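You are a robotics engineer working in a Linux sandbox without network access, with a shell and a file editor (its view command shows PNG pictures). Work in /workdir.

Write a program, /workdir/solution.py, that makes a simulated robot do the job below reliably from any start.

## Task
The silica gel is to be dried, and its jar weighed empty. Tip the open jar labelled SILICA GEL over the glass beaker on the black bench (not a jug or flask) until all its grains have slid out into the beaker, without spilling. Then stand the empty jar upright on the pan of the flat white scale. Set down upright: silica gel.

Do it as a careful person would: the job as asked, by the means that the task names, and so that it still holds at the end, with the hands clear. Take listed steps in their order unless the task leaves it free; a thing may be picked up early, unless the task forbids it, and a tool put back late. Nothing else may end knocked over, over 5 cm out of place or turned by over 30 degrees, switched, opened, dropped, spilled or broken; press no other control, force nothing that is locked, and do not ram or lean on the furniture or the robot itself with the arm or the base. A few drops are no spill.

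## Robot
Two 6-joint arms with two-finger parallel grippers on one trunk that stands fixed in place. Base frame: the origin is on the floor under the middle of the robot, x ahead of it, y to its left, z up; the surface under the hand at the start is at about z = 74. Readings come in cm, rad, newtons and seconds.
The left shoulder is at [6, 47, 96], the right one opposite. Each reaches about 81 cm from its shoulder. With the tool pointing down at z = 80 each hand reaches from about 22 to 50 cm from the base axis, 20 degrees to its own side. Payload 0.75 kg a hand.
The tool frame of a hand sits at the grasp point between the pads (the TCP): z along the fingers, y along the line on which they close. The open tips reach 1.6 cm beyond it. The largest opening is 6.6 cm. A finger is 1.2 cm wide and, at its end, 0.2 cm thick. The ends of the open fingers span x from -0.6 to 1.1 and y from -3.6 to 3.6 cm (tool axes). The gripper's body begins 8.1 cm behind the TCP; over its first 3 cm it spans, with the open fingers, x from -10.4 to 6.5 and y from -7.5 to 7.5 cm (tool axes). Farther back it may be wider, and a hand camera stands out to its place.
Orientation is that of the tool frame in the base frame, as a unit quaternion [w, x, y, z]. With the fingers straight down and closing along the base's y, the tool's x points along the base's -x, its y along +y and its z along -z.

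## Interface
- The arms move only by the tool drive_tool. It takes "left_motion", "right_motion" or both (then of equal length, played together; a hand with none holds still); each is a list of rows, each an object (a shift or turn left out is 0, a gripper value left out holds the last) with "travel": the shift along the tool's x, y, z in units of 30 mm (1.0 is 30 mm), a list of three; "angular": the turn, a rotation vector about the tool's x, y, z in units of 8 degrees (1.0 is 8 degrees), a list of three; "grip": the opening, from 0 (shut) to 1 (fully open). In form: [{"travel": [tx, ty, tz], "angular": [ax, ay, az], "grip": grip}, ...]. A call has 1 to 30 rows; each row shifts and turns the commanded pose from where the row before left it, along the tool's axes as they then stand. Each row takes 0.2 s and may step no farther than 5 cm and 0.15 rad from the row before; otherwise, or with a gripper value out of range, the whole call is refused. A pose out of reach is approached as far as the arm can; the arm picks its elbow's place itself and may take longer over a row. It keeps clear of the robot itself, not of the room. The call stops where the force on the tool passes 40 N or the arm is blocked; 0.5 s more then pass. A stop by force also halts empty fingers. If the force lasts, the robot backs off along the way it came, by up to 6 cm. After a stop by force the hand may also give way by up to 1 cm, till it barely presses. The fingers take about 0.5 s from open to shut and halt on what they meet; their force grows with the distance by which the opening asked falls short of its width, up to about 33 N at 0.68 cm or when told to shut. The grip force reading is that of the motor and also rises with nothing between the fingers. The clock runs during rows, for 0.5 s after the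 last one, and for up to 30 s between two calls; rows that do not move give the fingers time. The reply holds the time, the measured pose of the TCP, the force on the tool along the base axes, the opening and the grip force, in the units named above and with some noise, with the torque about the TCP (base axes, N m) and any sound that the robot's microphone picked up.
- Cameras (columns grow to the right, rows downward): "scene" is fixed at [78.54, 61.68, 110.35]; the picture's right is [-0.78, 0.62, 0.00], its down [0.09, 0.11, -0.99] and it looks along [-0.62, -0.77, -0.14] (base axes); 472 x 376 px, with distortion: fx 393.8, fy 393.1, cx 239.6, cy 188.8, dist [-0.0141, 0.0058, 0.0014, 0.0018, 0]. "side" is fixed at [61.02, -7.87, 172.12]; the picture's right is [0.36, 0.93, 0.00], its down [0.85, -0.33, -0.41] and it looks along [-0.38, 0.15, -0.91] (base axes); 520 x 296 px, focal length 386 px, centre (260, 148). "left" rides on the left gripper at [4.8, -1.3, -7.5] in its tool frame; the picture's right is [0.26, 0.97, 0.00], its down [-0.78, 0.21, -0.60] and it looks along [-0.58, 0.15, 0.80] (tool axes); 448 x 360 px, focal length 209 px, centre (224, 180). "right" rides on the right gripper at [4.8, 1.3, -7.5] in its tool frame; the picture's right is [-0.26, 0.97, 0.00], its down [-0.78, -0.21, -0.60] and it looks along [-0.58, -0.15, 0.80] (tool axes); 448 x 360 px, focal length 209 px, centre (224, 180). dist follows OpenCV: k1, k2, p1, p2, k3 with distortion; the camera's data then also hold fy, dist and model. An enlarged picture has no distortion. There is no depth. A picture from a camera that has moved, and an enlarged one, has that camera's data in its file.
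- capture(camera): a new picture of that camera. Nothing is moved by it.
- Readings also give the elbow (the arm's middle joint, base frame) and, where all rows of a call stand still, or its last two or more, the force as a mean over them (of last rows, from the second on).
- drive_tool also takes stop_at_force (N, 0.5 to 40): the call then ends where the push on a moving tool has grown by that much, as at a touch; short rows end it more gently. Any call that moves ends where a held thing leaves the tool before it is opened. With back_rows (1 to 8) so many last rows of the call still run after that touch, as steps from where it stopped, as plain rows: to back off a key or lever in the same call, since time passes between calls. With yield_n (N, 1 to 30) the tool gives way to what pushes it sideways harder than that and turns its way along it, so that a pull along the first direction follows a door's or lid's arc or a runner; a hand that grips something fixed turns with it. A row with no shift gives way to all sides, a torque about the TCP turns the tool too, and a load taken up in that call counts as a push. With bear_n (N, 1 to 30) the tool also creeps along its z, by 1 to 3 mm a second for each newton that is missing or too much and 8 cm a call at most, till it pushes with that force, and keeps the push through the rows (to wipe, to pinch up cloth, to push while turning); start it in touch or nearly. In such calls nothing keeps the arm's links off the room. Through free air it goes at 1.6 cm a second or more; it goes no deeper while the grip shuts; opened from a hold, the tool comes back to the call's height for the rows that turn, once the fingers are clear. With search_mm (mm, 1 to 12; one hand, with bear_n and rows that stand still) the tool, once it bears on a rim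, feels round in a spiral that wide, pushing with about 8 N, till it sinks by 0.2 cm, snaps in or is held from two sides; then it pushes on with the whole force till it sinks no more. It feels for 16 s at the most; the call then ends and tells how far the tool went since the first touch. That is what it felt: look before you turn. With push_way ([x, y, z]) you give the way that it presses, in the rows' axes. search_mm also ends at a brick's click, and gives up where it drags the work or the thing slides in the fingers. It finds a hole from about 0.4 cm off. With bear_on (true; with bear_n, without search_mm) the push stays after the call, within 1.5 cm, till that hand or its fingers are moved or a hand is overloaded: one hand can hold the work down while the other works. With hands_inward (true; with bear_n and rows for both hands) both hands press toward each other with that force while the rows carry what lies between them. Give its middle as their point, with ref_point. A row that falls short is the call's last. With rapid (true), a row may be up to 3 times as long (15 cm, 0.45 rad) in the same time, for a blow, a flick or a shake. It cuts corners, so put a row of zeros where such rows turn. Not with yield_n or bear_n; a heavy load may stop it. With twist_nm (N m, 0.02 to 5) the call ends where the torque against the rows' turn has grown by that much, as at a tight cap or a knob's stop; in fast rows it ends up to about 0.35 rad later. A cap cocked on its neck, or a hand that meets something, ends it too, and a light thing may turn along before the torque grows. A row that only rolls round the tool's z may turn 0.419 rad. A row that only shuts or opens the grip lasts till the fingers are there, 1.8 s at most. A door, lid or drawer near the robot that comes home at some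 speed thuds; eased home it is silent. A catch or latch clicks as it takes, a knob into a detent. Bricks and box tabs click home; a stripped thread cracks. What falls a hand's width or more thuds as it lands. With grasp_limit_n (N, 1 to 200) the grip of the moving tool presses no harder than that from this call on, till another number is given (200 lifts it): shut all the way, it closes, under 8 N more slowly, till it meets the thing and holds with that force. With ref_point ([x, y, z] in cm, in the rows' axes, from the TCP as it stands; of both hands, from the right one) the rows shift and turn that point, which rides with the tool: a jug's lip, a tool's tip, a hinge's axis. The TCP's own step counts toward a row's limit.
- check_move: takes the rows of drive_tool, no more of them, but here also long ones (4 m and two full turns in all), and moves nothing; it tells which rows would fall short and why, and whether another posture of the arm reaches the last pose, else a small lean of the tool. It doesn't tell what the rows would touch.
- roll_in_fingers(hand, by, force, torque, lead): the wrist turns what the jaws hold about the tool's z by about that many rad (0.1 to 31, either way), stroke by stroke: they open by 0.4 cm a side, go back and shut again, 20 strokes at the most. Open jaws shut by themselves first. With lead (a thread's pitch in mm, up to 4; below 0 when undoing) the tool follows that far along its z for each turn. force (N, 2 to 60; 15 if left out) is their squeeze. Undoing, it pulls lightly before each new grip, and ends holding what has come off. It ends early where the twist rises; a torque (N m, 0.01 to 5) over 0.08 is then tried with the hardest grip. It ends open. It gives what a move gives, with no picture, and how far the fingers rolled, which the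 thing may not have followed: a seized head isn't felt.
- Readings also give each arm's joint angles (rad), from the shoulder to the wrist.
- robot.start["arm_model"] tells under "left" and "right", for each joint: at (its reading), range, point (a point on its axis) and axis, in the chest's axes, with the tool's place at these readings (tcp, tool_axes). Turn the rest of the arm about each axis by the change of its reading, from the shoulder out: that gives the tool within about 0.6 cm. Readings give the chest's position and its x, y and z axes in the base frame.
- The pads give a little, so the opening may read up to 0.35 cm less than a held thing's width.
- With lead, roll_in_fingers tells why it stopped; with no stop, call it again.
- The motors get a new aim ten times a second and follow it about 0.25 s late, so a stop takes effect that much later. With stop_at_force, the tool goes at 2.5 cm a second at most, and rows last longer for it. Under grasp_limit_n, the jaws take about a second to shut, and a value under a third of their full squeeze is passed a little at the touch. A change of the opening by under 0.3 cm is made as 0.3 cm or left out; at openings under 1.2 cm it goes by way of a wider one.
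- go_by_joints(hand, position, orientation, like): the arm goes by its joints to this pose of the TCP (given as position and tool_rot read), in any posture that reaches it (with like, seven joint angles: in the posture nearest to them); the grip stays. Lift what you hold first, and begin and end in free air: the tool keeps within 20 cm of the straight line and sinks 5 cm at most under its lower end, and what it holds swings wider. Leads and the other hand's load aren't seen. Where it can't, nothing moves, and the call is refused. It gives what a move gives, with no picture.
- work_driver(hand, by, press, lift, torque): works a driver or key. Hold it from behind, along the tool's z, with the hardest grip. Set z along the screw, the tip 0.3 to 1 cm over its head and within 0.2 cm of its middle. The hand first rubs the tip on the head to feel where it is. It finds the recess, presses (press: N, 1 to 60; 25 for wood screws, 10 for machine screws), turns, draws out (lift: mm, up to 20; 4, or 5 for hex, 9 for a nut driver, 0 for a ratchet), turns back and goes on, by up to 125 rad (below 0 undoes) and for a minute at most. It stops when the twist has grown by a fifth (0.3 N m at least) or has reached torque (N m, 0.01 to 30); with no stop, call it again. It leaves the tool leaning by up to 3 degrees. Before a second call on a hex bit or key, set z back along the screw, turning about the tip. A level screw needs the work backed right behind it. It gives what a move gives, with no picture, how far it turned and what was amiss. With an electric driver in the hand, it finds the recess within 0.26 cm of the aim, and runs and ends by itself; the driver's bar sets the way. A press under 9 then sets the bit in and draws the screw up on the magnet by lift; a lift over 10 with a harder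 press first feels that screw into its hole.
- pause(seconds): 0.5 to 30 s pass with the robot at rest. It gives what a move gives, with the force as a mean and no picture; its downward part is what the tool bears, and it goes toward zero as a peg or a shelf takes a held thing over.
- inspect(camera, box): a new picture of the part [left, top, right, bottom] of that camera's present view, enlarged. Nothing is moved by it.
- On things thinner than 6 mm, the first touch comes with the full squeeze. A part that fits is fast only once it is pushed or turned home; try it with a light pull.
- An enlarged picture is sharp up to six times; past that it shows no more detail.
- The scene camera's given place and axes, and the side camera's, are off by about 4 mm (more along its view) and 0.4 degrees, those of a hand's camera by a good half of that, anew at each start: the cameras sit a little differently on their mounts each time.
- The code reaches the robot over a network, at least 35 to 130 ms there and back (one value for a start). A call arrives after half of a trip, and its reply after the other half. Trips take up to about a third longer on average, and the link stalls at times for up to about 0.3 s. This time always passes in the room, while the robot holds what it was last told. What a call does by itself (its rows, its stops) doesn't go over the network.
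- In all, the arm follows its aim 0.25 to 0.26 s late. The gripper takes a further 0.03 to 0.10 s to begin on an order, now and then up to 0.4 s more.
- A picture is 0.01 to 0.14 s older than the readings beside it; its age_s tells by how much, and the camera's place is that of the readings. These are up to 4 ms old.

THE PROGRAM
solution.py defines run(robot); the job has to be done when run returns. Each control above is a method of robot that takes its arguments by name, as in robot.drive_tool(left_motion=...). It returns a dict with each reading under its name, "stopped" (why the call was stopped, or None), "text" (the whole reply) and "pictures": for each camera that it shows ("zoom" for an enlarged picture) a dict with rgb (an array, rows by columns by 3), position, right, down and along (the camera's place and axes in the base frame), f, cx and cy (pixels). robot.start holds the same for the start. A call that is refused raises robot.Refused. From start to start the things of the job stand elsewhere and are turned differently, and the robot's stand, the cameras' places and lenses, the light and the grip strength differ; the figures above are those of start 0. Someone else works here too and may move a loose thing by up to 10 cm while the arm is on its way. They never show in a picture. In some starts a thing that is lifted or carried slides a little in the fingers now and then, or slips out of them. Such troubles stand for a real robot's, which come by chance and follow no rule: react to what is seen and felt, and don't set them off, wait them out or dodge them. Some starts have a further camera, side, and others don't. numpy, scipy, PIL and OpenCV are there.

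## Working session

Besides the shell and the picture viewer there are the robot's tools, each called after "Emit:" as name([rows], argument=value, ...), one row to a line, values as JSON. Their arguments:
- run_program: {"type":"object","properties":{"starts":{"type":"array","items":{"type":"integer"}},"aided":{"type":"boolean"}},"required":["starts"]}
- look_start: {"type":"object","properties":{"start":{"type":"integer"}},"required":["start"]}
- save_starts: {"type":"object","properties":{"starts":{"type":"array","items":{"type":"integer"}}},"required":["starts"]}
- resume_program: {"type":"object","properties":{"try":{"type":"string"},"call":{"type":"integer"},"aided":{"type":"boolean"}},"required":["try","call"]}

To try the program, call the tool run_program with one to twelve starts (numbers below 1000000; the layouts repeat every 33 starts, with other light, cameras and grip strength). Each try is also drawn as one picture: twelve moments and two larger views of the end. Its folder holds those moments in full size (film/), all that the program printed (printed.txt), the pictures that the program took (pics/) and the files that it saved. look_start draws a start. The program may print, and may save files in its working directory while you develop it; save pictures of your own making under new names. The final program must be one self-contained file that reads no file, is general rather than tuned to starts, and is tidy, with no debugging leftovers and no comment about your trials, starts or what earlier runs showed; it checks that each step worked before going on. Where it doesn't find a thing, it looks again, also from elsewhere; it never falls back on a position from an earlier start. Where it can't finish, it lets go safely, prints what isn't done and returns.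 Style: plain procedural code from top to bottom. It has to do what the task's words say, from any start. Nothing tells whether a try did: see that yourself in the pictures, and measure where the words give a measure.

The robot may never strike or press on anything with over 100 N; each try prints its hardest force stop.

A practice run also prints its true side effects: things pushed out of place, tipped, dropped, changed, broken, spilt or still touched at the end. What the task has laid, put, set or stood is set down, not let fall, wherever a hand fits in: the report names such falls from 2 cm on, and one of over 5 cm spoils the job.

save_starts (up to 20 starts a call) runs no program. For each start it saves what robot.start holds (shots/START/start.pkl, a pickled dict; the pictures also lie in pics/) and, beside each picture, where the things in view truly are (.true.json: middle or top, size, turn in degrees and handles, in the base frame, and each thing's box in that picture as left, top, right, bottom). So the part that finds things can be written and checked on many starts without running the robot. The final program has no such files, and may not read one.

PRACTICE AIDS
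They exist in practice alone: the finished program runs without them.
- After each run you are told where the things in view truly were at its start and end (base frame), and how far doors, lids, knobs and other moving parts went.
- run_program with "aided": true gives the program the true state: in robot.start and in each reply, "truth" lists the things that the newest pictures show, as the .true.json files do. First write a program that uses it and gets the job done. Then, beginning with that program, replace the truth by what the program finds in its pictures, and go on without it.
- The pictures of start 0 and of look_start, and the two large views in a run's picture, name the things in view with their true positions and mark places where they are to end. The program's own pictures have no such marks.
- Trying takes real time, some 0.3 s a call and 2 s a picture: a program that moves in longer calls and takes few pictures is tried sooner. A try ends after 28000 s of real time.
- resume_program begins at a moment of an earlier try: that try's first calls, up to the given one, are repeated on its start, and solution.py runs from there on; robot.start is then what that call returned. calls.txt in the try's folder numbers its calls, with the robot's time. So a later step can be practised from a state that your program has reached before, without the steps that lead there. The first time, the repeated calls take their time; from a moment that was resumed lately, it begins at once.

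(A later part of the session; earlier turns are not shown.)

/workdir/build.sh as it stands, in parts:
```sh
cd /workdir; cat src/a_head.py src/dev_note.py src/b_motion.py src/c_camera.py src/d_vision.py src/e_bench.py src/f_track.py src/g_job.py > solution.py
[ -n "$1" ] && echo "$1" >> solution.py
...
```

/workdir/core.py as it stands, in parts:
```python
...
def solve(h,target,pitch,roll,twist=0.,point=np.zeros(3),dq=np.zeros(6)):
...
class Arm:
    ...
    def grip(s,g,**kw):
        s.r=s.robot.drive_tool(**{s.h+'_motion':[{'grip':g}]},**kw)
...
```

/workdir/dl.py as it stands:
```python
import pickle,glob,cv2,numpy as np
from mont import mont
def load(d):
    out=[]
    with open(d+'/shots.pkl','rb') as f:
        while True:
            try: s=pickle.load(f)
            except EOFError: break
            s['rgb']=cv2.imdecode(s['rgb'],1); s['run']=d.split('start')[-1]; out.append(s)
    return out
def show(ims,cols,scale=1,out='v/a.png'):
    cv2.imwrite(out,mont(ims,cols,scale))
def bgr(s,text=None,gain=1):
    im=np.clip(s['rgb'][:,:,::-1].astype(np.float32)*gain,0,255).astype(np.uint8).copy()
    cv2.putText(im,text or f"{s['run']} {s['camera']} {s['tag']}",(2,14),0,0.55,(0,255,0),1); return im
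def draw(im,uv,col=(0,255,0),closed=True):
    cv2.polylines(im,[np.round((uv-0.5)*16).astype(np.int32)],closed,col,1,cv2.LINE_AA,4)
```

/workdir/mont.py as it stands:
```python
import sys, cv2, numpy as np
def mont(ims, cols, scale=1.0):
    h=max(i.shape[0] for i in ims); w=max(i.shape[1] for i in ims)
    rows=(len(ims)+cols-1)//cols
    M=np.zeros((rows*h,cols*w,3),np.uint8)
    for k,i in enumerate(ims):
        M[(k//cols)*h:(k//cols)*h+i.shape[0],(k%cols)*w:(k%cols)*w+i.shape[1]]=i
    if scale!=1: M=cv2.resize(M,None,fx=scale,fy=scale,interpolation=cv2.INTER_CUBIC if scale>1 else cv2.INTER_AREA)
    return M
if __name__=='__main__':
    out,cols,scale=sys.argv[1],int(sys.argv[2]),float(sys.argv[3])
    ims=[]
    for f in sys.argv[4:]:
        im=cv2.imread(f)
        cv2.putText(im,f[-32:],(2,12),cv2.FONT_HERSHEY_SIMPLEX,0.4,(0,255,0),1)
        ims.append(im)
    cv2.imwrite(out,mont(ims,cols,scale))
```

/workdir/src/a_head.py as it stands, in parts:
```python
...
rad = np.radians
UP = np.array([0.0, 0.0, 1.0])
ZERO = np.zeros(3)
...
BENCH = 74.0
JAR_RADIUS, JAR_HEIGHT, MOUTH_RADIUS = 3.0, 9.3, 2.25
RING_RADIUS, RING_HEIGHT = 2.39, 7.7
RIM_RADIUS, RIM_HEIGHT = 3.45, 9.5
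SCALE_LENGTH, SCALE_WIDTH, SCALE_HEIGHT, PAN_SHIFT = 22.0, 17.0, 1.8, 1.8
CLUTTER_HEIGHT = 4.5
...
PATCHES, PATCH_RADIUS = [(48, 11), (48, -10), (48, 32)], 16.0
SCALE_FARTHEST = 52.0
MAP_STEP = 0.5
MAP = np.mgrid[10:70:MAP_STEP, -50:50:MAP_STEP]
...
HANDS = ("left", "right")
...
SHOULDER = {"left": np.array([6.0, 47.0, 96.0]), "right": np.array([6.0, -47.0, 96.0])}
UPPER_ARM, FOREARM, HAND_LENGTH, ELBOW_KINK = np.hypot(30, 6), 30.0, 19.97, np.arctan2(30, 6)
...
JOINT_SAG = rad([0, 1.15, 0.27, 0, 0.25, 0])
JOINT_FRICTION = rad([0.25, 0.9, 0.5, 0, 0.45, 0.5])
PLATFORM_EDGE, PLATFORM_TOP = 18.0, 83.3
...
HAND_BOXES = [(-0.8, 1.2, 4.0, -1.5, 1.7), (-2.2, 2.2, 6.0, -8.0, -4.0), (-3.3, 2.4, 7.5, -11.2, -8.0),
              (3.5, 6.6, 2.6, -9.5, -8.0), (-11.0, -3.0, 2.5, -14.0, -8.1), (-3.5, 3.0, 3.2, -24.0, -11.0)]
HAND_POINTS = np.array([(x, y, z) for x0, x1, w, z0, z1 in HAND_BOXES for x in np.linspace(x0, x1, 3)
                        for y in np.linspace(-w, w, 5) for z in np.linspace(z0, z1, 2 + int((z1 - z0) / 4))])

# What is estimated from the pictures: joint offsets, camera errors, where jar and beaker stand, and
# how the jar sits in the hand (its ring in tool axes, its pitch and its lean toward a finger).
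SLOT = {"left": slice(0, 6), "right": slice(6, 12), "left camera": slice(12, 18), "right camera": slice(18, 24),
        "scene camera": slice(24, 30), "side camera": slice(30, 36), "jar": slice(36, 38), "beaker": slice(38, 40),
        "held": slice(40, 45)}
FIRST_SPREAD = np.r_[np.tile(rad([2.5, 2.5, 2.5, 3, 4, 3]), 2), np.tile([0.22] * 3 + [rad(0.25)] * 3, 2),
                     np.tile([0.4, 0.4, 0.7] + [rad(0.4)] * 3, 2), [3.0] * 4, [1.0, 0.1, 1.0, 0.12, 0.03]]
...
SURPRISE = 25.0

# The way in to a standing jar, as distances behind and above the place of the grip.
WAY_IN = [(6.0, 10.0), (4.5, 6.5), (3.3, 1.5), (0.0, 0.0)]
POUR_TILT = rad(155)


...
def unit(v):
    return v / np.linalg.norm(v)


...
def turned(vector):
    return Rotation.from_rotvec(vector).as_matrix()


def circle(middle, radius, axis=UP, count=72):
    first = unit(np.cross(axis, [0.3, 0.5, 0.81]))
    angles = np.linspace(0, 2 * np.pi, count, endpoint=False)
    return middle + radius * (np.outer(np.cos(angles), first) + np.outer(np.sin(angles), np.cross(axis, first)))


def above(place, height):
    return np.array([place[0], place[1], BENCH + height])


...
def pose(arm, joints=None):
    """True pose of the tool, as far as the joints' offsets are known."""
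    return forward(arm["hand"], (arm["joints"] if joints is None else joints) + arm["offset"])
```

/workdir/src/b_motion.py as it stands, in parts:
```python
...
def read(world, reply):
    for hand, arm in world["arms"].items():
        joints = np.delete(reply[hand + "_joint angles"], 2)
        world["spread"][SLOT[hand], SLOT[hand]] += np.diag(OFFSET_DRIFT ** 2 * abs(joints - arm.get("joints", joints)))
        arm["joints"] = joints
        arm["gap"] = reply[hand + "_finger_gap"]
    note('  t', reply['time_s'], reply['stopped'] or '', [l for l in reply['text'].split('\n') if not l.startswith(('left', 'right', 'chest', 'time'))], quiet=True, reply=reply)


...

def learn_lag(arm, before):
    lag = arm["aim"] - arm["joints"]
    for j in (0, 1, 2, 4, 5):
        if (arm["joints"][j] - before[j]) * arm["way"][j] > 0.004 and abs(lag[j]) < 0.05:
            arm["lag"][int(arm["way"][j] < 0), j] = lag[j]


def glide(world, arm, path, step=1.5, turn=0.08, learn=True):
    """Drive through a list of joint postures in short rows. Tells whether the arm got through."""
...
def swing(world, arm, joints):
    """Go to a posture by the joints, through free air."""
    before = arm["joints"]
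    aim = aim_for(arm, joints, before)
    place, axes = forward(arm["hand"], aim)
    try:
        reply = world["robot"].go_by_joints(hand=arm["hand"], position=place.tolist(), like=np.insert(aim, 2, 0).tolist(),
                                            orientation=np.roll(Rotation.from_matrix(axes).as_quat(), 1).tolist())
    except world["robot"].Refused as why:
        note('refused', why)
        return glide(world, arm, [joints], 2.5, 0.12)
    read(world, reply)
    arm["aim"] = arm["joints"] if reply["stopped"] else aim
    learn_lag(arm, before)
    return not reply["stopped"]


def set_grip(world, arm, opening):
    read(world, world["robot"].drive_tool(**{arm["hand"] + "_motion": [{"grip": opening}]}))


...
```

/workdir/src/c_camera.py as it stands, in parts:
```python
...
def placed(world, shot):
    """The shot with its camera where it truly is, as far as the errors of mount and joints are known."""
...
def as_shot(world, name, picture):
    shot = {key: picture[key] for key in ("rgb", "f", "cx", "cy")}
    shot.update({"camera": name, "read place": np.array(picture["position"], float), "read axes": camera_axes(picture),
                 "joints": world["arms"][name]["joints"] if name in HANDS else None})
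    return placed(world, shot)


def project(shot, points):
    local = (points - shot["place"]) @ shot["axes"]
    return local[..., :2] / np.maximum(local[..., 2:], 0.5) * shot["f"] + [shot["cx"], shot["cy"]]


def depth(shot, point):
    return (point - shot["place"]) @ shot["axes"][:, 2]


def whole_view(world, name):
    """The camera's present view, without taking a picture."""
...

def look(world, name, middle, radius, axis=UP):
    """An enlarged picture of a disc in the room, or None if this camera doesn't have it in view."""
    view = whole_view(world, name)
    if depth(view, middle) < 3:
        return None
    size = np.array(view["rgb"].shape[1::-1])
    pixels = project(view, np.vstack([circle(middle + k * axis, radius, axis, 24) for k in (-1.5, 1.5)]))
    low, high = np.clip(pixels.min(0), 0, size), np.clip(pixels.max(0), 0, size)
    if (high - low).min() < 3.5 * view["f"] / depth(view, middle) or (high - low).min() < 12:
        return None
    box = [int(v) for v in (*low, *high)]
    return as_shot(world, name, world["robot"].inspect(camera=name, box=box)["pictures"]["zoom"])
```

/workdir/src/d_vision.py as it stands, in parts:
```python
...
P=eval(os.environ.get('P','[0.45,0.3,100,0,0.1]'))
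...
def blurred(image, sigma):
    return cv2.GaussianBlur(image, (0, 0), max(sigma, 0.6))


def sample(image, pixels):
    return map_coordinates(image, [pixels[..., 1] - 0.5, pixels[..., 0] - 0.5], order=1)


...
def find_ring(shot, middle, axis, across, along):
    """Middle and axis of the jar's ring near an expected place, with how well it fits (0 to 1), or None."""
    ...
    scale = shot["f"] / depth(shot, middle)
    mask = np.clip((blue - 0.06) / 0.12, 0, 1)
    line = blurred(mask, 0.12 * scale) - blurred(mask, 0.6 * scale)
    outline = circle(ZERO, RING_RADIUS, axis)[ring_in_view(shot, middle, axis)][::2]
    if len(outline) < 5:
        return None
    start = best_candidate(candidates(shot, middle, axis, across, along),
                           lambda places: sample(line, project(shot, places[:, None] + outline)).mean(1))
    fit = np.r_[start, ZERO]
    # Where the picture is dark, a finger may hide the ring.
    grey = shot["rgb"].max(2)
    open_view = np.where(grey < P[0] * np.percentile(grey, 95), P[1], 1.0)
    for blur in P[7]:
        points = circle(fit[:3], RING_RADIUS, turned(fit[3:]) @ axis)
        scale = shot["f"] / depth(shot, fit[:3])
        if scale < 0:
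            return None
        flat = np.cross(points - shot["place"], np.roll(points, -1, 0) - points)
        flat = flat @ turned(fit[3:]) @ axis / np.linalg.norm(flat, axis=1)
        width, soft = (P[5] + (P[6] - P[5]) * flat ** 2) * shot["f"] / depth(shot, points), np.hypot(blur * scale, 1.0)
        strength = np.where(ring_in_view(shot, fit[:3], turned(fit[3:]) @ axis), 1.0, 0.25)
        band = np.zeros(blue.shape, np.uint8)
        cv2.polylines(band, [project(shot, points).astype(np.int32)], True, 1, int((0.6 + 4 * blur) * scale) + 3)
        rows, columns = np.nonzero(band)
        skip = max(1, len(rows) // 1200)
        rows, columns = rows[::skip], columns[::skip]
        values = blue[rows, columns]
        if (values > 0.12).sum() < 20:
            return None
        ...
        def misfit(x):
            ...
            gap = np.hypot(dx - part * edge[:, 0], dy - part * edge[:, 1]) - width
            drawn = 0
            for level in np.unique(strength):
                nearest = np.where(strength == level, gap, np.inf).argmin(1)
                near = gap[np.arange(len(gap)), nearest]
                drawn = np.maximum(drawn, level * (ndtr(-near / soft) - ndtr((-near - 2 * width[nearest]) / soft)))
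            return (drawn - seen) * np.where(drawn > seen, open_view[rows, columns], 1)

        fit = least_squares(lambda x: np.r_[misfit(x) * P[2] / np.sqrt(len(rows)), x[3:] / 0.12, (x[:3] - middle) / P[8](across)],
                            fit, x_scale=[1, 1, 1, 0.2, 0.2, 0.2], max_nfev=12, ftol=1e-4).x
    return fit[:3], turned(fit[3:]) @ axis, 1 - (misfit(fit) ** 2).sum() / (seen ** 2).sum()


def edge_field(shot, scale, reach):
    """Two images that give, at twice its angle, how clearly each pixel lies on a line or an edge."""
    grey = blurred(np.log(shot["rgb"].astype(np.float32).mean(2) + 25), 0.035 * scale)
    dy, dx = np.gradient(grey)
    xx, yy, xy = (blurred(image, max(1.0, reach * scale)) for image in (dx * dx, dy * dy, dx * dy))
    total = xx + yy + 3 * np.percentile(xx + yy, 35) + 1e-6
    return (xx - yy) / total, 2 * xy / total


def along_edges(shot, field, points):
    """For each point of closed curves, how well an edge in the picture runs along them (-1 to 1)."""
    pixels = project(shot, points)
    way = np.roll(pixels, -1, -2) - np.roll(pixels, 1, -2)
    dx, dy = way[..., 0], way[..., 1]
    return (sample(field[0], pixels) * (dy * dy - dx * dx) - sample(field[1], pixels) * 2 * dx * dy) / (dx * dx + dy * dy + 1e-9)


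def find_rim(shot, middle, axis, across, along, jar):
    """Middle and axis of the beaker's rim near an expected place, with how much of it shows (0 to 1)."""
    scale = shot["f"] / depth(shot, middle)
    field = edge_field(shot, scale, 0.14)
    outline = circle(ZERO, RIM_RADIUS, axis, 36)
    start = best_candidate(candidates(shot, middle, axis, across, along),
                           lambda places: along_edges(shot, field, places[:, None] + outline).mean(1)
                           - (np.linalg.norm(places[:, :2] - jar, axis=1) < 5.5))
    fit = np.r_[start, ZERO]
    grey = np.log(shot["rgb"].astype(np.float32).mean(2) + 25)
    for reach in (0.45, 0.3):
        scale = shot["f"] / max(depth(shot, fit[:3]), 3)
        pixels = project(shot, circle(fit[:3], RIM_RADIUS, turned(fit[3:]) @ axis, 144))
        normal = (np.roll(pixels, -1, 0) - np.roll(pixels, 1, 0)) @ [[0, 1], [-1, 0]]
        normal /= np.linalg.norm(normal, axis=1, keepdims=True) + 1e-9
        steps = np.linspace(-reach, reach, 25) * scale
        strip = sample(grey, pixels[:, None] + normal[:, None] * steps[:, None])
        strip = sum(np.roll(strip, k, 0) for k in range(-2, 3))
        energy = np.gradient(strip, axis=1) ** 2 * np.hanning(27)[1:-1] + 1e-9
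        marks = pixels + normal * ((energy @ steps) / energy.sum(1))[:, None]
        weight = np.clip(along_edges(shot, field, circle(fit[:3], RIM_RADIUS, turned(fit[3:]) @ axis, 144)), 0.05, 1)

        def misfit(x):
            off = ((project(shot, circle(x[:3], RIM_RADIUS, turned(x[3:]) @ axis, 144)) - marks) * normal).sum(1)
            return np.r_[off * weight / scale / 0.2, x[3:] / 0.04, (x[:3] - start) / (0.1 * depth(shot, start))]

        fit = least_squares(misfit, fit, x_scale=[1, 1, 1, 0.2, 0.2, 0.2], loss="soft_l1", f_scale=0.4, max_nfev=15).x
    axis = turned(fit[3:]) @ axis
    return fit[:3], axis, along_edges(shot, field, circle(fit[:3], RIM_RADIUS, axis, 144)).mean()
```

```bash
cd /workdir && cp -r src src_v14 && python3 - <<'EOF'
import re
def sub(path, old, new, count=1):
    s = open(path).read()
    assert old in s, (path, old)
    open(path, 'w').write(s.replace(old, new, count))

# ---- head
p='src/a_head.py'
sub(p, '''                        for y in np.linspace(-w, w, 5) for z in np.linspace(z0, z1, 2 + int((z1 - z0) / 4))])
''', '''                        for y in np.linspace(-w, w, 5) for z in np.linspace(z0, z1, 2 + int((z1 - z0) / 4))])
CUBE = np.array([(x, y, z) for x in (-1, 1) for y in (-1, 1) for z in (-1, 1)])
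''')
sub(p, '''# The way in to a standing jar, as distances behind and above the place of the grip.
WAY_IN = [(6.0, 10.0), (4.5, 6.5), (3.3, 1.5), (0.0, 0.0)]
POUR_TILT = rad(155)
''', '''# The way in to a standing jar, as distances behind and above the place of the grip. It begins above all things.
WAY_IN = [(6.0, 16.0), (6.0, 10.0), (4.5, 6.5), (3.3, 1.5), (0.0, 0.0)]
GRIP_PITCHES = rad([26, 32, 45])
LEANS = rad([0, 3, -3, 6, -6, 10, 14])
POUR_TILT = rad(155)
''')

# ---- motion
p='src/b_motion.py'
sub(p, '''        arm["joints"] = joints
        arm["gap"] = reply[hand + "_finger_gap"]
''', '''        arm.update(joints=joints, gap=reply[hand + "_finger_gap"], elbow=np.array(reply[hand + "_elbow"]))
''')
sub(p, "quiet=True, reply=reply)\n", "quiet=True, reply=reply)  # dev\n")
sub(p, "        note('refused', why)\n", "        note('refused')  # dev\n")
sub(p, "Refused as why:", "Refused:")
sub(p, '''def learn_lag(arm, before):
    lag = arm["aim"] - arm["joints"]
    for j in (0, 1, 2, 4, 5):
        if (arm["joints"][j] - before[j]) * arm["way"][j] > 0.004 and abs(lag[j]) < 0.05:
            arm["lag"][int(arm["way"][j] < 0), j] = lag[j]
''', '''def learn_lag(arm, before):
    """A joint that has moved shows its lag; one that sticks shows that its lag is at least as large."""
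    lag = arm["aim"] - arm["joints"]
    for j in (0, 1, 2, 4, 5):
        way, known = arm["way"][j], arm["lag"][int(arm["way"][j] < 0)]
        if abs(lag[j]) < 0.08 and ((arm["joints"][j] - before[j]) * way > 0.004 or (lag[j] - known[j]) * way > 0):
            known[j] = lag[j]
''')
sub(p, '''def set_grip(''', '''def rise(world, arm):
    """Lift an empty hand from the shoulder."""
    glide(world, arm, [arm["joints"] - [0, 0.15, 0, 0, 0, 0]])


def set_grip(''')

# ---- camera
p='src/c_camera.py'
s=open(p).read()
s=s[:s.index('def look(')]+'''def unhidden(world, shot, point):
    """A mask of the picture: 0 where an arm or the held jar may hide things at the depth of this point, else 1."""
    parts = []
    for hand, arm in world["arms"].items():
        place, axes = pose(arm)
        if hand != shot["camera"]:
            parts += [place + (CUBE * [x1 - x0, 2 * w, z1 - z0] + [x0 + x1, 0, z0 + z1]) / 2 @ axes.T for x0, x1, w, z0, z1 in HAND_BOXES]
            parts += [np.vstack([end + 3.2 * CUBE, arm["elbow"] + 3.2 * CUBE]) for end in (place - HAND_LENGTH * axes[:, 2], SHOULDER[hand])]
    if world["holder"]:
        ring, axis = expected(world, "held")
        parts.append(np.vstack([circle(ring + (height - RING_HEIGHT) * axis, radius + 0.3, axis, 24) for height, radius
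                                in ((-0.3, JAR_RADIUS), (RING_HEIGHT - 0.8, JAR_RADIUS), (JAR_HEIGHT + 0.3, MOUTH_RADIUS))]))
    mask = np.ones(shot["rgb"].shape[:2], np.float32)
    for points in parts:
        if 1 < depth(shot, points).min() < depth(shot, point) + RIM_RADIUS:
            cv2.fillConvexPoly(mask, cv2.convexHull(project(shot, points).astype(np.int32)), 0)
    return mask


def look(world, name, middle, radius, axis=UP, thickness=1.5):
    """An enlarged picture of a disc in the room, or None if this camera doesn't have it in view."""
    view = whole_view(world, name)
    if depth(view, middle) < 3:
        return None
    size = np.array(view["rgb"].shape[1::-1])
    pixels = project(view, np.vstack([circle(middle + k * axis, radius, axis, 24) for k in (-thickness, thickness)]))
    low, high = np.clip(pixels.min(0), 0, size), np.clip(pixels.max(0), 0, size)
    if (high - low).min() < max(12, 3.5 * view["f"] / depth(view, middle)):
        return None
    box = [int(v) for v in (*low, *high)]
    shot = as_shot(world, name, world["robot"].inspect(camera=name, box=box)["pictures"]["zoom"])
    return dict(shot, unhidden=unhidden(world, shot, middle))
'''
open(p,'w').write(s)

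# ---- vision
p='src/d_vision.py'
s=open(p).read()
s=s[s.index('\n\n# -----'):]
open(p,'w').write(s)
sub(p, 'np.where(grey < P[0] * np.percentile(grey, 95), P[1], 1.0)', 'np.where(grey < 0.45 * np.percentile(grey, 95), 0.2, 1.0)')
sub(p, 'for blur in P[7]:', 'for blur in (0.3, 0.15, 0.08):')
sub(p, '''        flat = np.cross(points - shot["place"], np.roll(points, -1, 0) - points)
        flat = flat @ turned(fit[3:]) @ axis / np.linalg.norm(flat, axis=1)
        width, soft = (P[5] + (P[6] - P[5]) * flat ** 2) * shot["f"] / depth(shot, points), np.hypot(blur * scale, 1.0)
''', '''        width, soft = 0.14 * shot["f"] / depth(shot, points), np.hypot(blur * scale, 1.0)
''')
sub(p, 'misfit(x) * P[2] / np.sqrt(len(rows)), x[3:] / 0.12, (x[:3] - middle) / P[8](across)]', 'misfit(x) * 30 / np.sqrt(len(rows)), x[3:] / 0.12, (x[:3] - middle) / (0.45 * reach)]')
sub(p, '''    fit = np.r_[start, ZERO]
    # Where the picture''', '''    fit, reach = np.r_[start, ZERO], max(across, along)
    # Where the picture''')
sub(p, '''    return (xx - yy) / total, 2 * xy / total
''', '''    return shot["unhidden"] * (xx - yy) / total, shot["unhidden"] * 2 * xy / total
''')
sub(p, '''def find_rim(''', '''def rim_score(shot, field, points):
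    """How well closed curves follow edges (up to 1); hidden stretches count against a curve only in part."""
    return along_edges(shot, field, points).mean(-1) / (0.35 + 0.65 * sample(shot["unhidden"], project(shot, points)).mean(-1))


def find_rim(''')
sub(p, 'lambda places: along_edges(shot, field, places[:, None] + outline).mean(1)', 'lambda places: rim_score(shot, field, places[:, None] + outline)')
sub(p, '''        weight = np.clip(along_edges(shot, field, circle(fit[:3], RIM_RADIUS, turned(fit[3:]) @ axis, 144)), 0.05, 1)''',
'''        weight = np.clip(along_edges(shot, field, circle(fit[:3], RIM_RADIUS, turned(fit[3:]) @ axis, 144)), 0.02, 1)''')
sub(p, 'along_edges(shot, field, circle(fit[:3], RIM_RADIUS, axis, 144)).mean()', 'rim_score(shot, field, circle(fit[:3], RIM_RADIUS, axis, 144))')
EOF
cat >> src/d_vision.py <<'EOF'


def grain_area(shots, foot, axis, across):
    """The area in cm2 of fine pattern at the held jar's foot that two pictures of the hand's camera share.

    Grains stay with the jar while the room behind its glass shifts, and they have edges in all directions.
    """
    step = 0.025
    height, aside = np.mgrid[-1.0:1.2:step, -2.6:2.6:step]
    pixels = project(shots[0], foot + height[..., None] * axis + aside[..., None] * across)
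    inside = np.all((pixels > 12) & (pixels < np.array(shots[0]["rgb"].shape[1::-1]) - 12), axis=2)
    first, second = (np.array(np.gradient(blurred(sample(np.log(shot["rgb"].astype(np.float32).mean(2) + 25), pixels), 1.5)))
                     for shot in shots)
    shared = inside & (np.linalg.norm(first - second, axis=0) < 0.25 * np.linalg.norm(first + second, axis=0))
    dy, dx = shared * (first + second) / 2
    xx, yy, xy = (blurred(image, 6) for image in (dx * dx, dy * dy, dx * dy))
    weakest = (xx + yy) / 2 - np.hypot((xx - yy) / 2, xy)
    return (weakest > 0.005 ** 2).sum() * step ** 2
EOF
cat > src/e_bench.py <<'EOF'


# ---------------------------------------------------------------- the scale and what else lies on the bench

def white_from_above(shot, height):
    """The picture laid onto a level plane: 1 where it is white, 0 where dark, nan where it shows nothing of it."""
    grey = shot["rgb"].astype(np.float32).mean(2)
    white = np.where(shot["unhidden"] > 0, np.clip((grey / np.percentile(grey, 99) - 0.4) / 0.25, 0, 1), np.nan)
    pixels = project(shot, np.dstack([*MAP, np.full_like(MAP[0], BENCH + height)]))
    return map_coordinates(white, [pixels[..., 1] - 0.5, pixels[..., 0] - 0.5], order=1, cval=np.nan)


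def from_scale(x, y, middle, yaw):
    """How far places lie outside the scale's outline (below 0: inside), and how far along it."""
    along = (x - middle[0]) * np.cos(yaw) + (y - middle[1]) * np.sin(yaw)
    across = (y - middle[1]) * np.cos(yaw) - (x - middle[0]) * np.sin(yaw)
    a, b = abs(along) - SCALE_LENGTH / 2 + 2, abs(across) - SCALE_WIDTH / 2 + 2
    return np.hypot(np.maximum(a, 0), np.maximum(b, 0)) + np.minimum(np.maximum(a, b), 0) - 2, along


def mean_under(image, seen, weights):
    """For each place of the map, the weighted mean of what is seen round it."""
    total, share = (cv2.filter2D(layer.astype(np.float32), -1, weights / weights.sum(), borderType=cv2.BORDER_CONSTANT)
                    for layer in (image, seen))
    return total / (0.2 + 0.8 * share)


def find_scale(shots):
    """The scale as a white plate with dark round it: middle, yaw away from its display, fit (0 to 1), and
    a map of how white the bench is."""
    tops = np.array([white_from_above(shot, SCALE_HEIGHT) for shot in shots])
    rounds = np.where(np.isnan(tops), np.nan, np.fmin(tops, [white_from_above(shot, 0) for shot in shots]))
    views = (~np.isnan(tops)).sum(0)
    top, beside = (np.nansum(maps, 0) / np.maximum(views, 1) for maps in (tops, rounds))
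    x, y = np.mgrid[-16:16.1:MAP_STEP, -16:16.1:MAP_STEP]
    best = (-np.inf,)
    for yaw in rad(np.arange(-90, 90, 3)):
        out = from_scale(x, y, ZERO, yaw)[0]
        inner, outer = np.exp(-((out + 0.8) / 0.6) ** 2) + 0.15 * (out < -1), np.exp(-((out - 0.8) / 0.6) ** 2)
        score = mean_under(top, views > 0, inner) - mean_under(beside, views > 0, outer)
        score[MAP[0] > SCALE_FARTHEST] = -1
        k = score.argmax()
        best = max(best, (score.flat[k], MAP[0].flat[k], MAP[1].flat[k], yaw))
    fit, middle, yaw = best[0], np.array(best[1:3]), best[3]
    out, along = from_scale(*MAP, middle, yaw)
    dark = (1 - np.nan_to_num(tops).max(0)) * (views > 0) * (out < -1.5)
    return middle, yaw + np.pi * (dark[along > 6].sum() > dark[along < -6].sum()), fit, top


def locate_scale(world, cameras):
    """Find the scale anew. Gives a map of how white the bench is, or None if no scale shows."""
    shots = [shot for shot in (look(world, name, above((36, -8), 0), 36) for name in cameras) if shot]
    for shot in shots: keep(shot, 'bench')  # dev
    if not shots:
        return None
    middle, yaw, fit, white = find_scale(shots)
    note('scale', middle, np.degrees(yaw), fit, 'true', DEV['truth'].get('bench scale', {}).get('centre'))  # dev
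    if fit < 0.4:
        return None
    if "scale" in world and np.cos(yaw - world["scale"][1]) < 0:
        yaw -= np.pi
    world["scale"] = middle, yaw
    return white


def map_bench(world, cameras):
    """Find the scale, and take whatever else is white for something in the way."""
    white = locate_scale(world, cameras)
    if white is None:
        return False
    clutter = (white > 0.6) & (from_scale(*MAP, *world["scale"])[0] > 1.5)
    for thing in ("jar", "beaker"):
        place = world["state"][SLOT[thing]]
        clutter &= np.hypot(MAP[0] - place[0], MAP[1] - place[1]) > 4.6
    world["room"] = MAP_STEP * distance_transform_edt(~cv2.erode(clutter.astype(np.uint8), np.ones((2, 2))).astype(bool))
    np.save('room%d.npy' % DEV['t'], world["room"])  # dev
    return True


def pan_middle(world):
    middle, yaw = world["scale"]
    return middle + PAN_SHIFT * np.array([np.cos(yaw), np.sin(yaw)])


def floor_at(world, place):
    """Height over the bench of what a thing stands on there."""
    return SCALE_HEIGHT if "scale" in world and from_scale(*place[:2], *world["scale"])[0] < 0 else 0.0


def clearance(world, points):
    """The least distance of these points from the bench, the robot's platform and the things."""
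    x, y, height = points[:, 0], points[:, 1], points[:, 2] - BENCH
    room = map_coordinates(world["room"], [(x - MAP[0][0, 0]) / MAP_STEP, (y - MAP[1][0, 0]) / MAP_STEP], order=1, mode="nearest")
    blocks = [(x - PLATFORM_EDGE, PLATFORM_TOP - BENCH), (from_scale(x, y, *world["scale"])[0], SCALE_HEIGHT), (room, CLUTTER_HEIGHT),
              (np.linalg.norm(points[:, :2] - world["state"][SLOT["beaker"]], axis=1) - RIM_RADIUS - 0.8, RIM_HEIGHT + 0.4)]
    return min(height.min(), *(np.hypot(np.maximum(beside, 0), np.maximum(height - top, 0)).min() for beside, top in blocks))


def hand_clearance(world, arm, joints):
    place, axes = pose(arm, joints)
    return clearance(world, place + HAND_POINTS @ axes.T)
EOF
cat > src/f_track.py <<'EOF'


# ---------------------------------------------------------------- keeping track of the things

def make_world(robot):
    state = np.zeros(len(FIRST_SPREAD))
    world = {"robot": robot, "state": state, "spread": np.diag(FIRST_SPREAD ** 2), "holder": None, "found": set(),
             "pours": 0, "empty": False,
             "arms": {hand: {"hand": hand, "offset": state[SLOT[hand]], "way": np.ones(6), "practised": False,
                             "lag": np.array([JOINT_FRICTION - JOINT_SAG, -JOINT_FRICTION - JOINT_SAG])} for hand in HANDS}}
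    read(world, robot.start)
    for arm in world["arms"].values():
        arm["aim"] = arm["joints"]
    pictures = robot.start["pictures"]
    world["cameras"] = [name for name in ("side", "scene", "right", "left") if name in pictures]
    world["cameras"] = [name for name in world["cameras"] if name not in DEV['hide']]  # dev
    world["first shots"] = {name: as_shot(world, name, pictures[name]) for name in world["cameras"]}
    return world


def others(world, arm):
    return [name for name in world["cameras"] if name != arm["hand"]]


def in_hand(world):
    """The held jar in tool axes: the middle of its ring, its axis and its pitch."""
    x, y, z, pitch, lean = world["state"][SLOT["held"]]
    return np.array([x, y, z]), unit(np.array([-np.cos(pitch), lean, -np.sin(pitch)])), pitch


def place_of(world, thing):
    """The middle of the foot of the standing jar or beaker."""
    place = world["state"][SLOT[thing]]
    return above(place, floor_at(world, place) if thing == "jar" else 0)


def expected(world, thing):
    """Middle and axis of the circle by which the thing is known."""
    if thing == "held":
        (place, axes), (ring, axis, _) = pose(world["holder"]), in_hand(world)
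        return place + axes @ ring, axes @ axis
    return place_of(world, thing) + UP * (RIM_HEIGHT if thing == "beaker" else RING_HEIGHT), UP


def in_camera(world, shot, thing):
    shot, (middle, axis) = placed(world, shot), expected(world, thing)
    return (middle - shot["place"]) @ shot["axes"], axis @ shot["axes"]


def slopes(world, function):
    """A function's value at the present estimate, and its derivatives by each estimated number."""
    value, columns = function(), []
    for k in range(len(world["state"])):
        world["state"][k] += 1e-5
        columns.append((function() - value) / 1e-5)
        world["state"][k] -= 1e-5
    return value, np.array(columns).T


def misfit_of(world, sighting):
    """By how many of its own standard errors a sighting differs from the estimate."""
    (middle, axis), seen = in_camera(world, sighting["shot"], sighting["thing"]), sighting["middle"]
    far = np.linalg.norm(seen)
    aside = 0.1 + 0.003 * far if sighting["shot"]["camera"] in HANDS else 0.05 + 0.0012 * far
    if sighting["thing"] == "beaker":
        away, lean, rough = 0.1 + 0.025 * far, 0.1, 1 + 10 * max(0.0, 0.7 - sighting["fit"])
    else:
        away, lean, rough = max(0.45, 0.12 + 0.012 * far), 0.07 if far < 14 else 0.045, 1 + 8 * max(0.0, 0.88 - sighting["fit"])
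    return np.r_[(unit(middle) * far - seen) / aside, (np.linalg.norm(middle) - far) / away, (axis - sighting["axis"]) / lean] / rough


def surprise(world, sighting):
    error, slope = slopes(world, lambda: misfit_of(world, sighting))
    return error @ np.linalg.solve(slope @ world["spread"] @ slope.T + np.eye(len(error)), error)


def take_in(world, sighting):
    """One update of an iterated Kalman filter."""
    state, spread, before = world["state"], world["spread"], world["state"].copy()
    for _ in range(2):
        error, slope = slopes(world, lambda: misfit_of(world, sighting))
        gain = spread @ slope.T @ np.linalg.inv(slope @ spread @ slope.T + np.eye(len(error)))
        state[:] = before - gain @ (error + slope @ (before - state))
    spread -= gain @ slope @ spread
    spread[:] = (spread + spread.T) / 2


def loosen(world, thing, values, sureness=1.0):
    """Set a thing's place, and forget how well it was known. A held jar may slide along its axis most of all."""
    slot = SLOT[thing]
    world["state"][slot] = values
    world["spread"][slot], world["spread"][:, slot] = 0, 0
    world["spread"][slot, slot] = np.diag((FIRST_SPREAD[slot] / sureness) ** 2)
    if thing == "held":
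        slide = np.r_[2 * in_hand(world)[1], 0, 0]
        world["spread"][slot, slot] += np.outer(slide, slide)


def sight(world, name, thing, least_reach=2.5):
    """Look for the thing round its expected place with one camera."""
    view, (middle, axis) = whole_view(world, name), expected(world, thing)
    slope = view["axes"] @ slopes(world, lambda: in_camera(world, view, thing)[0])[1]
    doubt, flat = slope @ world["spread"] @ slope.T, np.eye(3) - np.outer(axis, axis)
    across = max(least_reach, min(10.0, 1.5 + 2.2 * np.sqrt(np.linalg.eigvalsh(flat @ doubt @ flat)[-1])))
    along = min(6.0, 0.2 + 2.2 * np.sqrt(axis @ doubt @ axis))
    shot = look(world, name, middle, across + 3, axis, max(1.5, 0.7 * along))
    if shot is None:
        return None
    if thing == "beaker":
        jar = world["state"][SLOT["jar"]] if "jar" in world["found"] else np.full(2, np.inf)
        found = find_rim(shot, middle, axis, across, along, jar)
    else:
        found = find_ring(shot, middle, axis, across, along)
    keep(shot, thing, found=found, middle=middle, axis=axis, across=across, along=along, holder=bool(world['holder']))  # dev
    if found is None or found[2] < (0.5 if thing == "beaker" else 0.65) or found[1] @ axis < 0.85:
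        note('   ', name, thing, 'nothing', found[2] if found else None, across, along)  # dev
        return None
    return {"shot": shot, "thing": thing, "fit": found[2], "place": found[0],
            "middle": (found[0] - shot["place"]) @ shot["axes"], "axis": found[1] @ shot["axes"]}


def observe(world, thing, cameras):
    """Look at the thing where it should be, and improve all estimates. Gives the summed fit of the views
    that agree, which is over 1 only for two views or more, and 0 if the thing isn't there."""
    if thing == "held":
        loosen(world, thing, world["state"][SLOT[thing]])
    sightings = [sighting for sighting in (sight(world, name, thing) for name in cameras) if sighting]
    for sighting in sightings:
        sighting["surprise"] = surprise(world, sighting)
    support = 0.0
    if sum(s["fit"] * np.sign(SURPRISE - s["surprise"]) for s in sightings) > 0:
        for sighting in sorted(sightings, key=lambda s: s["surprise"] - 20 * s["fit"]):
            note('   ', sighting['shot']['camera'], thing, 'fit', sighting['fit'], 'surprise', surprise(world, sighting), sighting['place'])  # dev
            if surprise(world, sighting) < SURPRISE:
                take_in(world, sighting)
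                support += sighting["fit"]
    elif sightings: note('  SURPRISED', thing, [(s['shot']['camera'], round(s['fit'], 2), round(s['surprise']), s['place']) for s in sightings])  # dev
    report(world, thing, support)  # dev
    return support


def search(world, thing, cameras):
    """Look for the jar or the beaker round its last place and, with empty hands, all over the bench.
    The place that most views agree on wins."""
    last = [world["state"][SLOT[thing]].copy()] if world["state"][SLOT[thing]].any() else []
    world["found"].discard(thing)
    note('  SEARCH', thing)  # dev
    before = best = (1.0, world["state"].copy(), world["spread"].copy())
    for patch, name in [(patch, name) for patch in last + ([] if world["holder"] else PATCHES) for name in cameras]:
        loosen(world, thing, patch, 10)
        sighting = sight(world, name, thing, PATCH_RADIUS)
        if sighting:
            loosen(world, thing, sighting["place"][:2])
            support = observe(world, thing, cameras)
            if support > best[0]:
                best = (support, world["state"].copy(), world["spread"].copy())
        world["state"][:], world["spread"][:] = before[1:]
        if best[0] > 1.6:
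            break
    world["state"][:], world["spread"][:] = best[1:]
    if best is not before:
        world["found"].add(thing)
    return thing in world["found"]


def locate(world, thing, cameras):
    """Confirm where the jar or the beaker stands; search if it isn't there."""
    return (thing in world["found"] and observe(world, thing, cameras) > 0) or search(world, thing, cameras)
EOF
cat > src/dev_note.py <<'EOF'


import pickle, time
np.set_printoptions(precision=2, suppress=True, linewidth=220)
DEV = {'log': None, 'truth': {}, 'shots': [], 't': 0}
def note(*a, quiet=False, reply=None):
    if reply is not None:
        DEV['t'] = reply['time_s']; DEV['reply'] = reply
        for t in reply.get('truth') or []: DEV['truth'][t['name']] = t
        if not a[2] and not a[3]: return
    if DEV['log'] is None: DEV['log'] = open('log.txt', 'w')
    print('%5.1f' % DEV['t'], *[round(float(x), 2) if isinstance(x, (float, np.floating)) else x for x in a], file=DEV['log'], flush=True)
def keep(shot, tag, **k):
    if shot is None: return
    s = dict(shot, tag=tag, t=DEV['t'], truth=dict(DEV['truth']), **k); s['rgb'] = cv2.imencode('.png', s['rgb'])[1]
    s['unhidden'] = cv2.imencode('.png', s['unhidden'].astype(np.uint8))[1]
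    with open('shots.pkl', 'ab') as f: pickle.dump(s, f)
DEV['hide'] = []
def report(world, thing, good):
    m, a = expected(world, thing); t = DEV['truth'].get('lab beaker' if thing == 'beaker' else 'silica gel jar')
    c = m - a * (4.75 if thing == 'beaker' else 3.05)
    note('  =', thing, good, c, 'tilt %.0f' % np.degrees(np.arccos(a[2])), *(('ERR', c - t['centre'], 'tilt', t['tilt']) if t else ()), *(('in hand', world['state'][40:43], np.degrees(world['state'][43:45])) if thing == 'held' else ()))
EOF
sed -i "s/s\['rgb'\]=cv2.imdecode(s\['rgb'\],1); /s['rgb']=cv2.imdecode(s['rgb'],1); s['unhidden']=cv2.imdecode(s['unhidden'],0).astype(np.float32) if 'unhidden' in s else np.ones(s['rgb'].shape[:2],np.float32); /" dl.py; grep -n unhidden dl.py
```

```text
9:            s['rgb']=cv2.imdecode(s['rgb'],1); s['unhidden']=cv2.imdecode(s['unhidden'],0).astype(np.float32) if 'unhidden' in s else np.ones(s['rgb'].shape[:2],np.float32); s['run']=d.split('start')[-1]; out.append(s)
```

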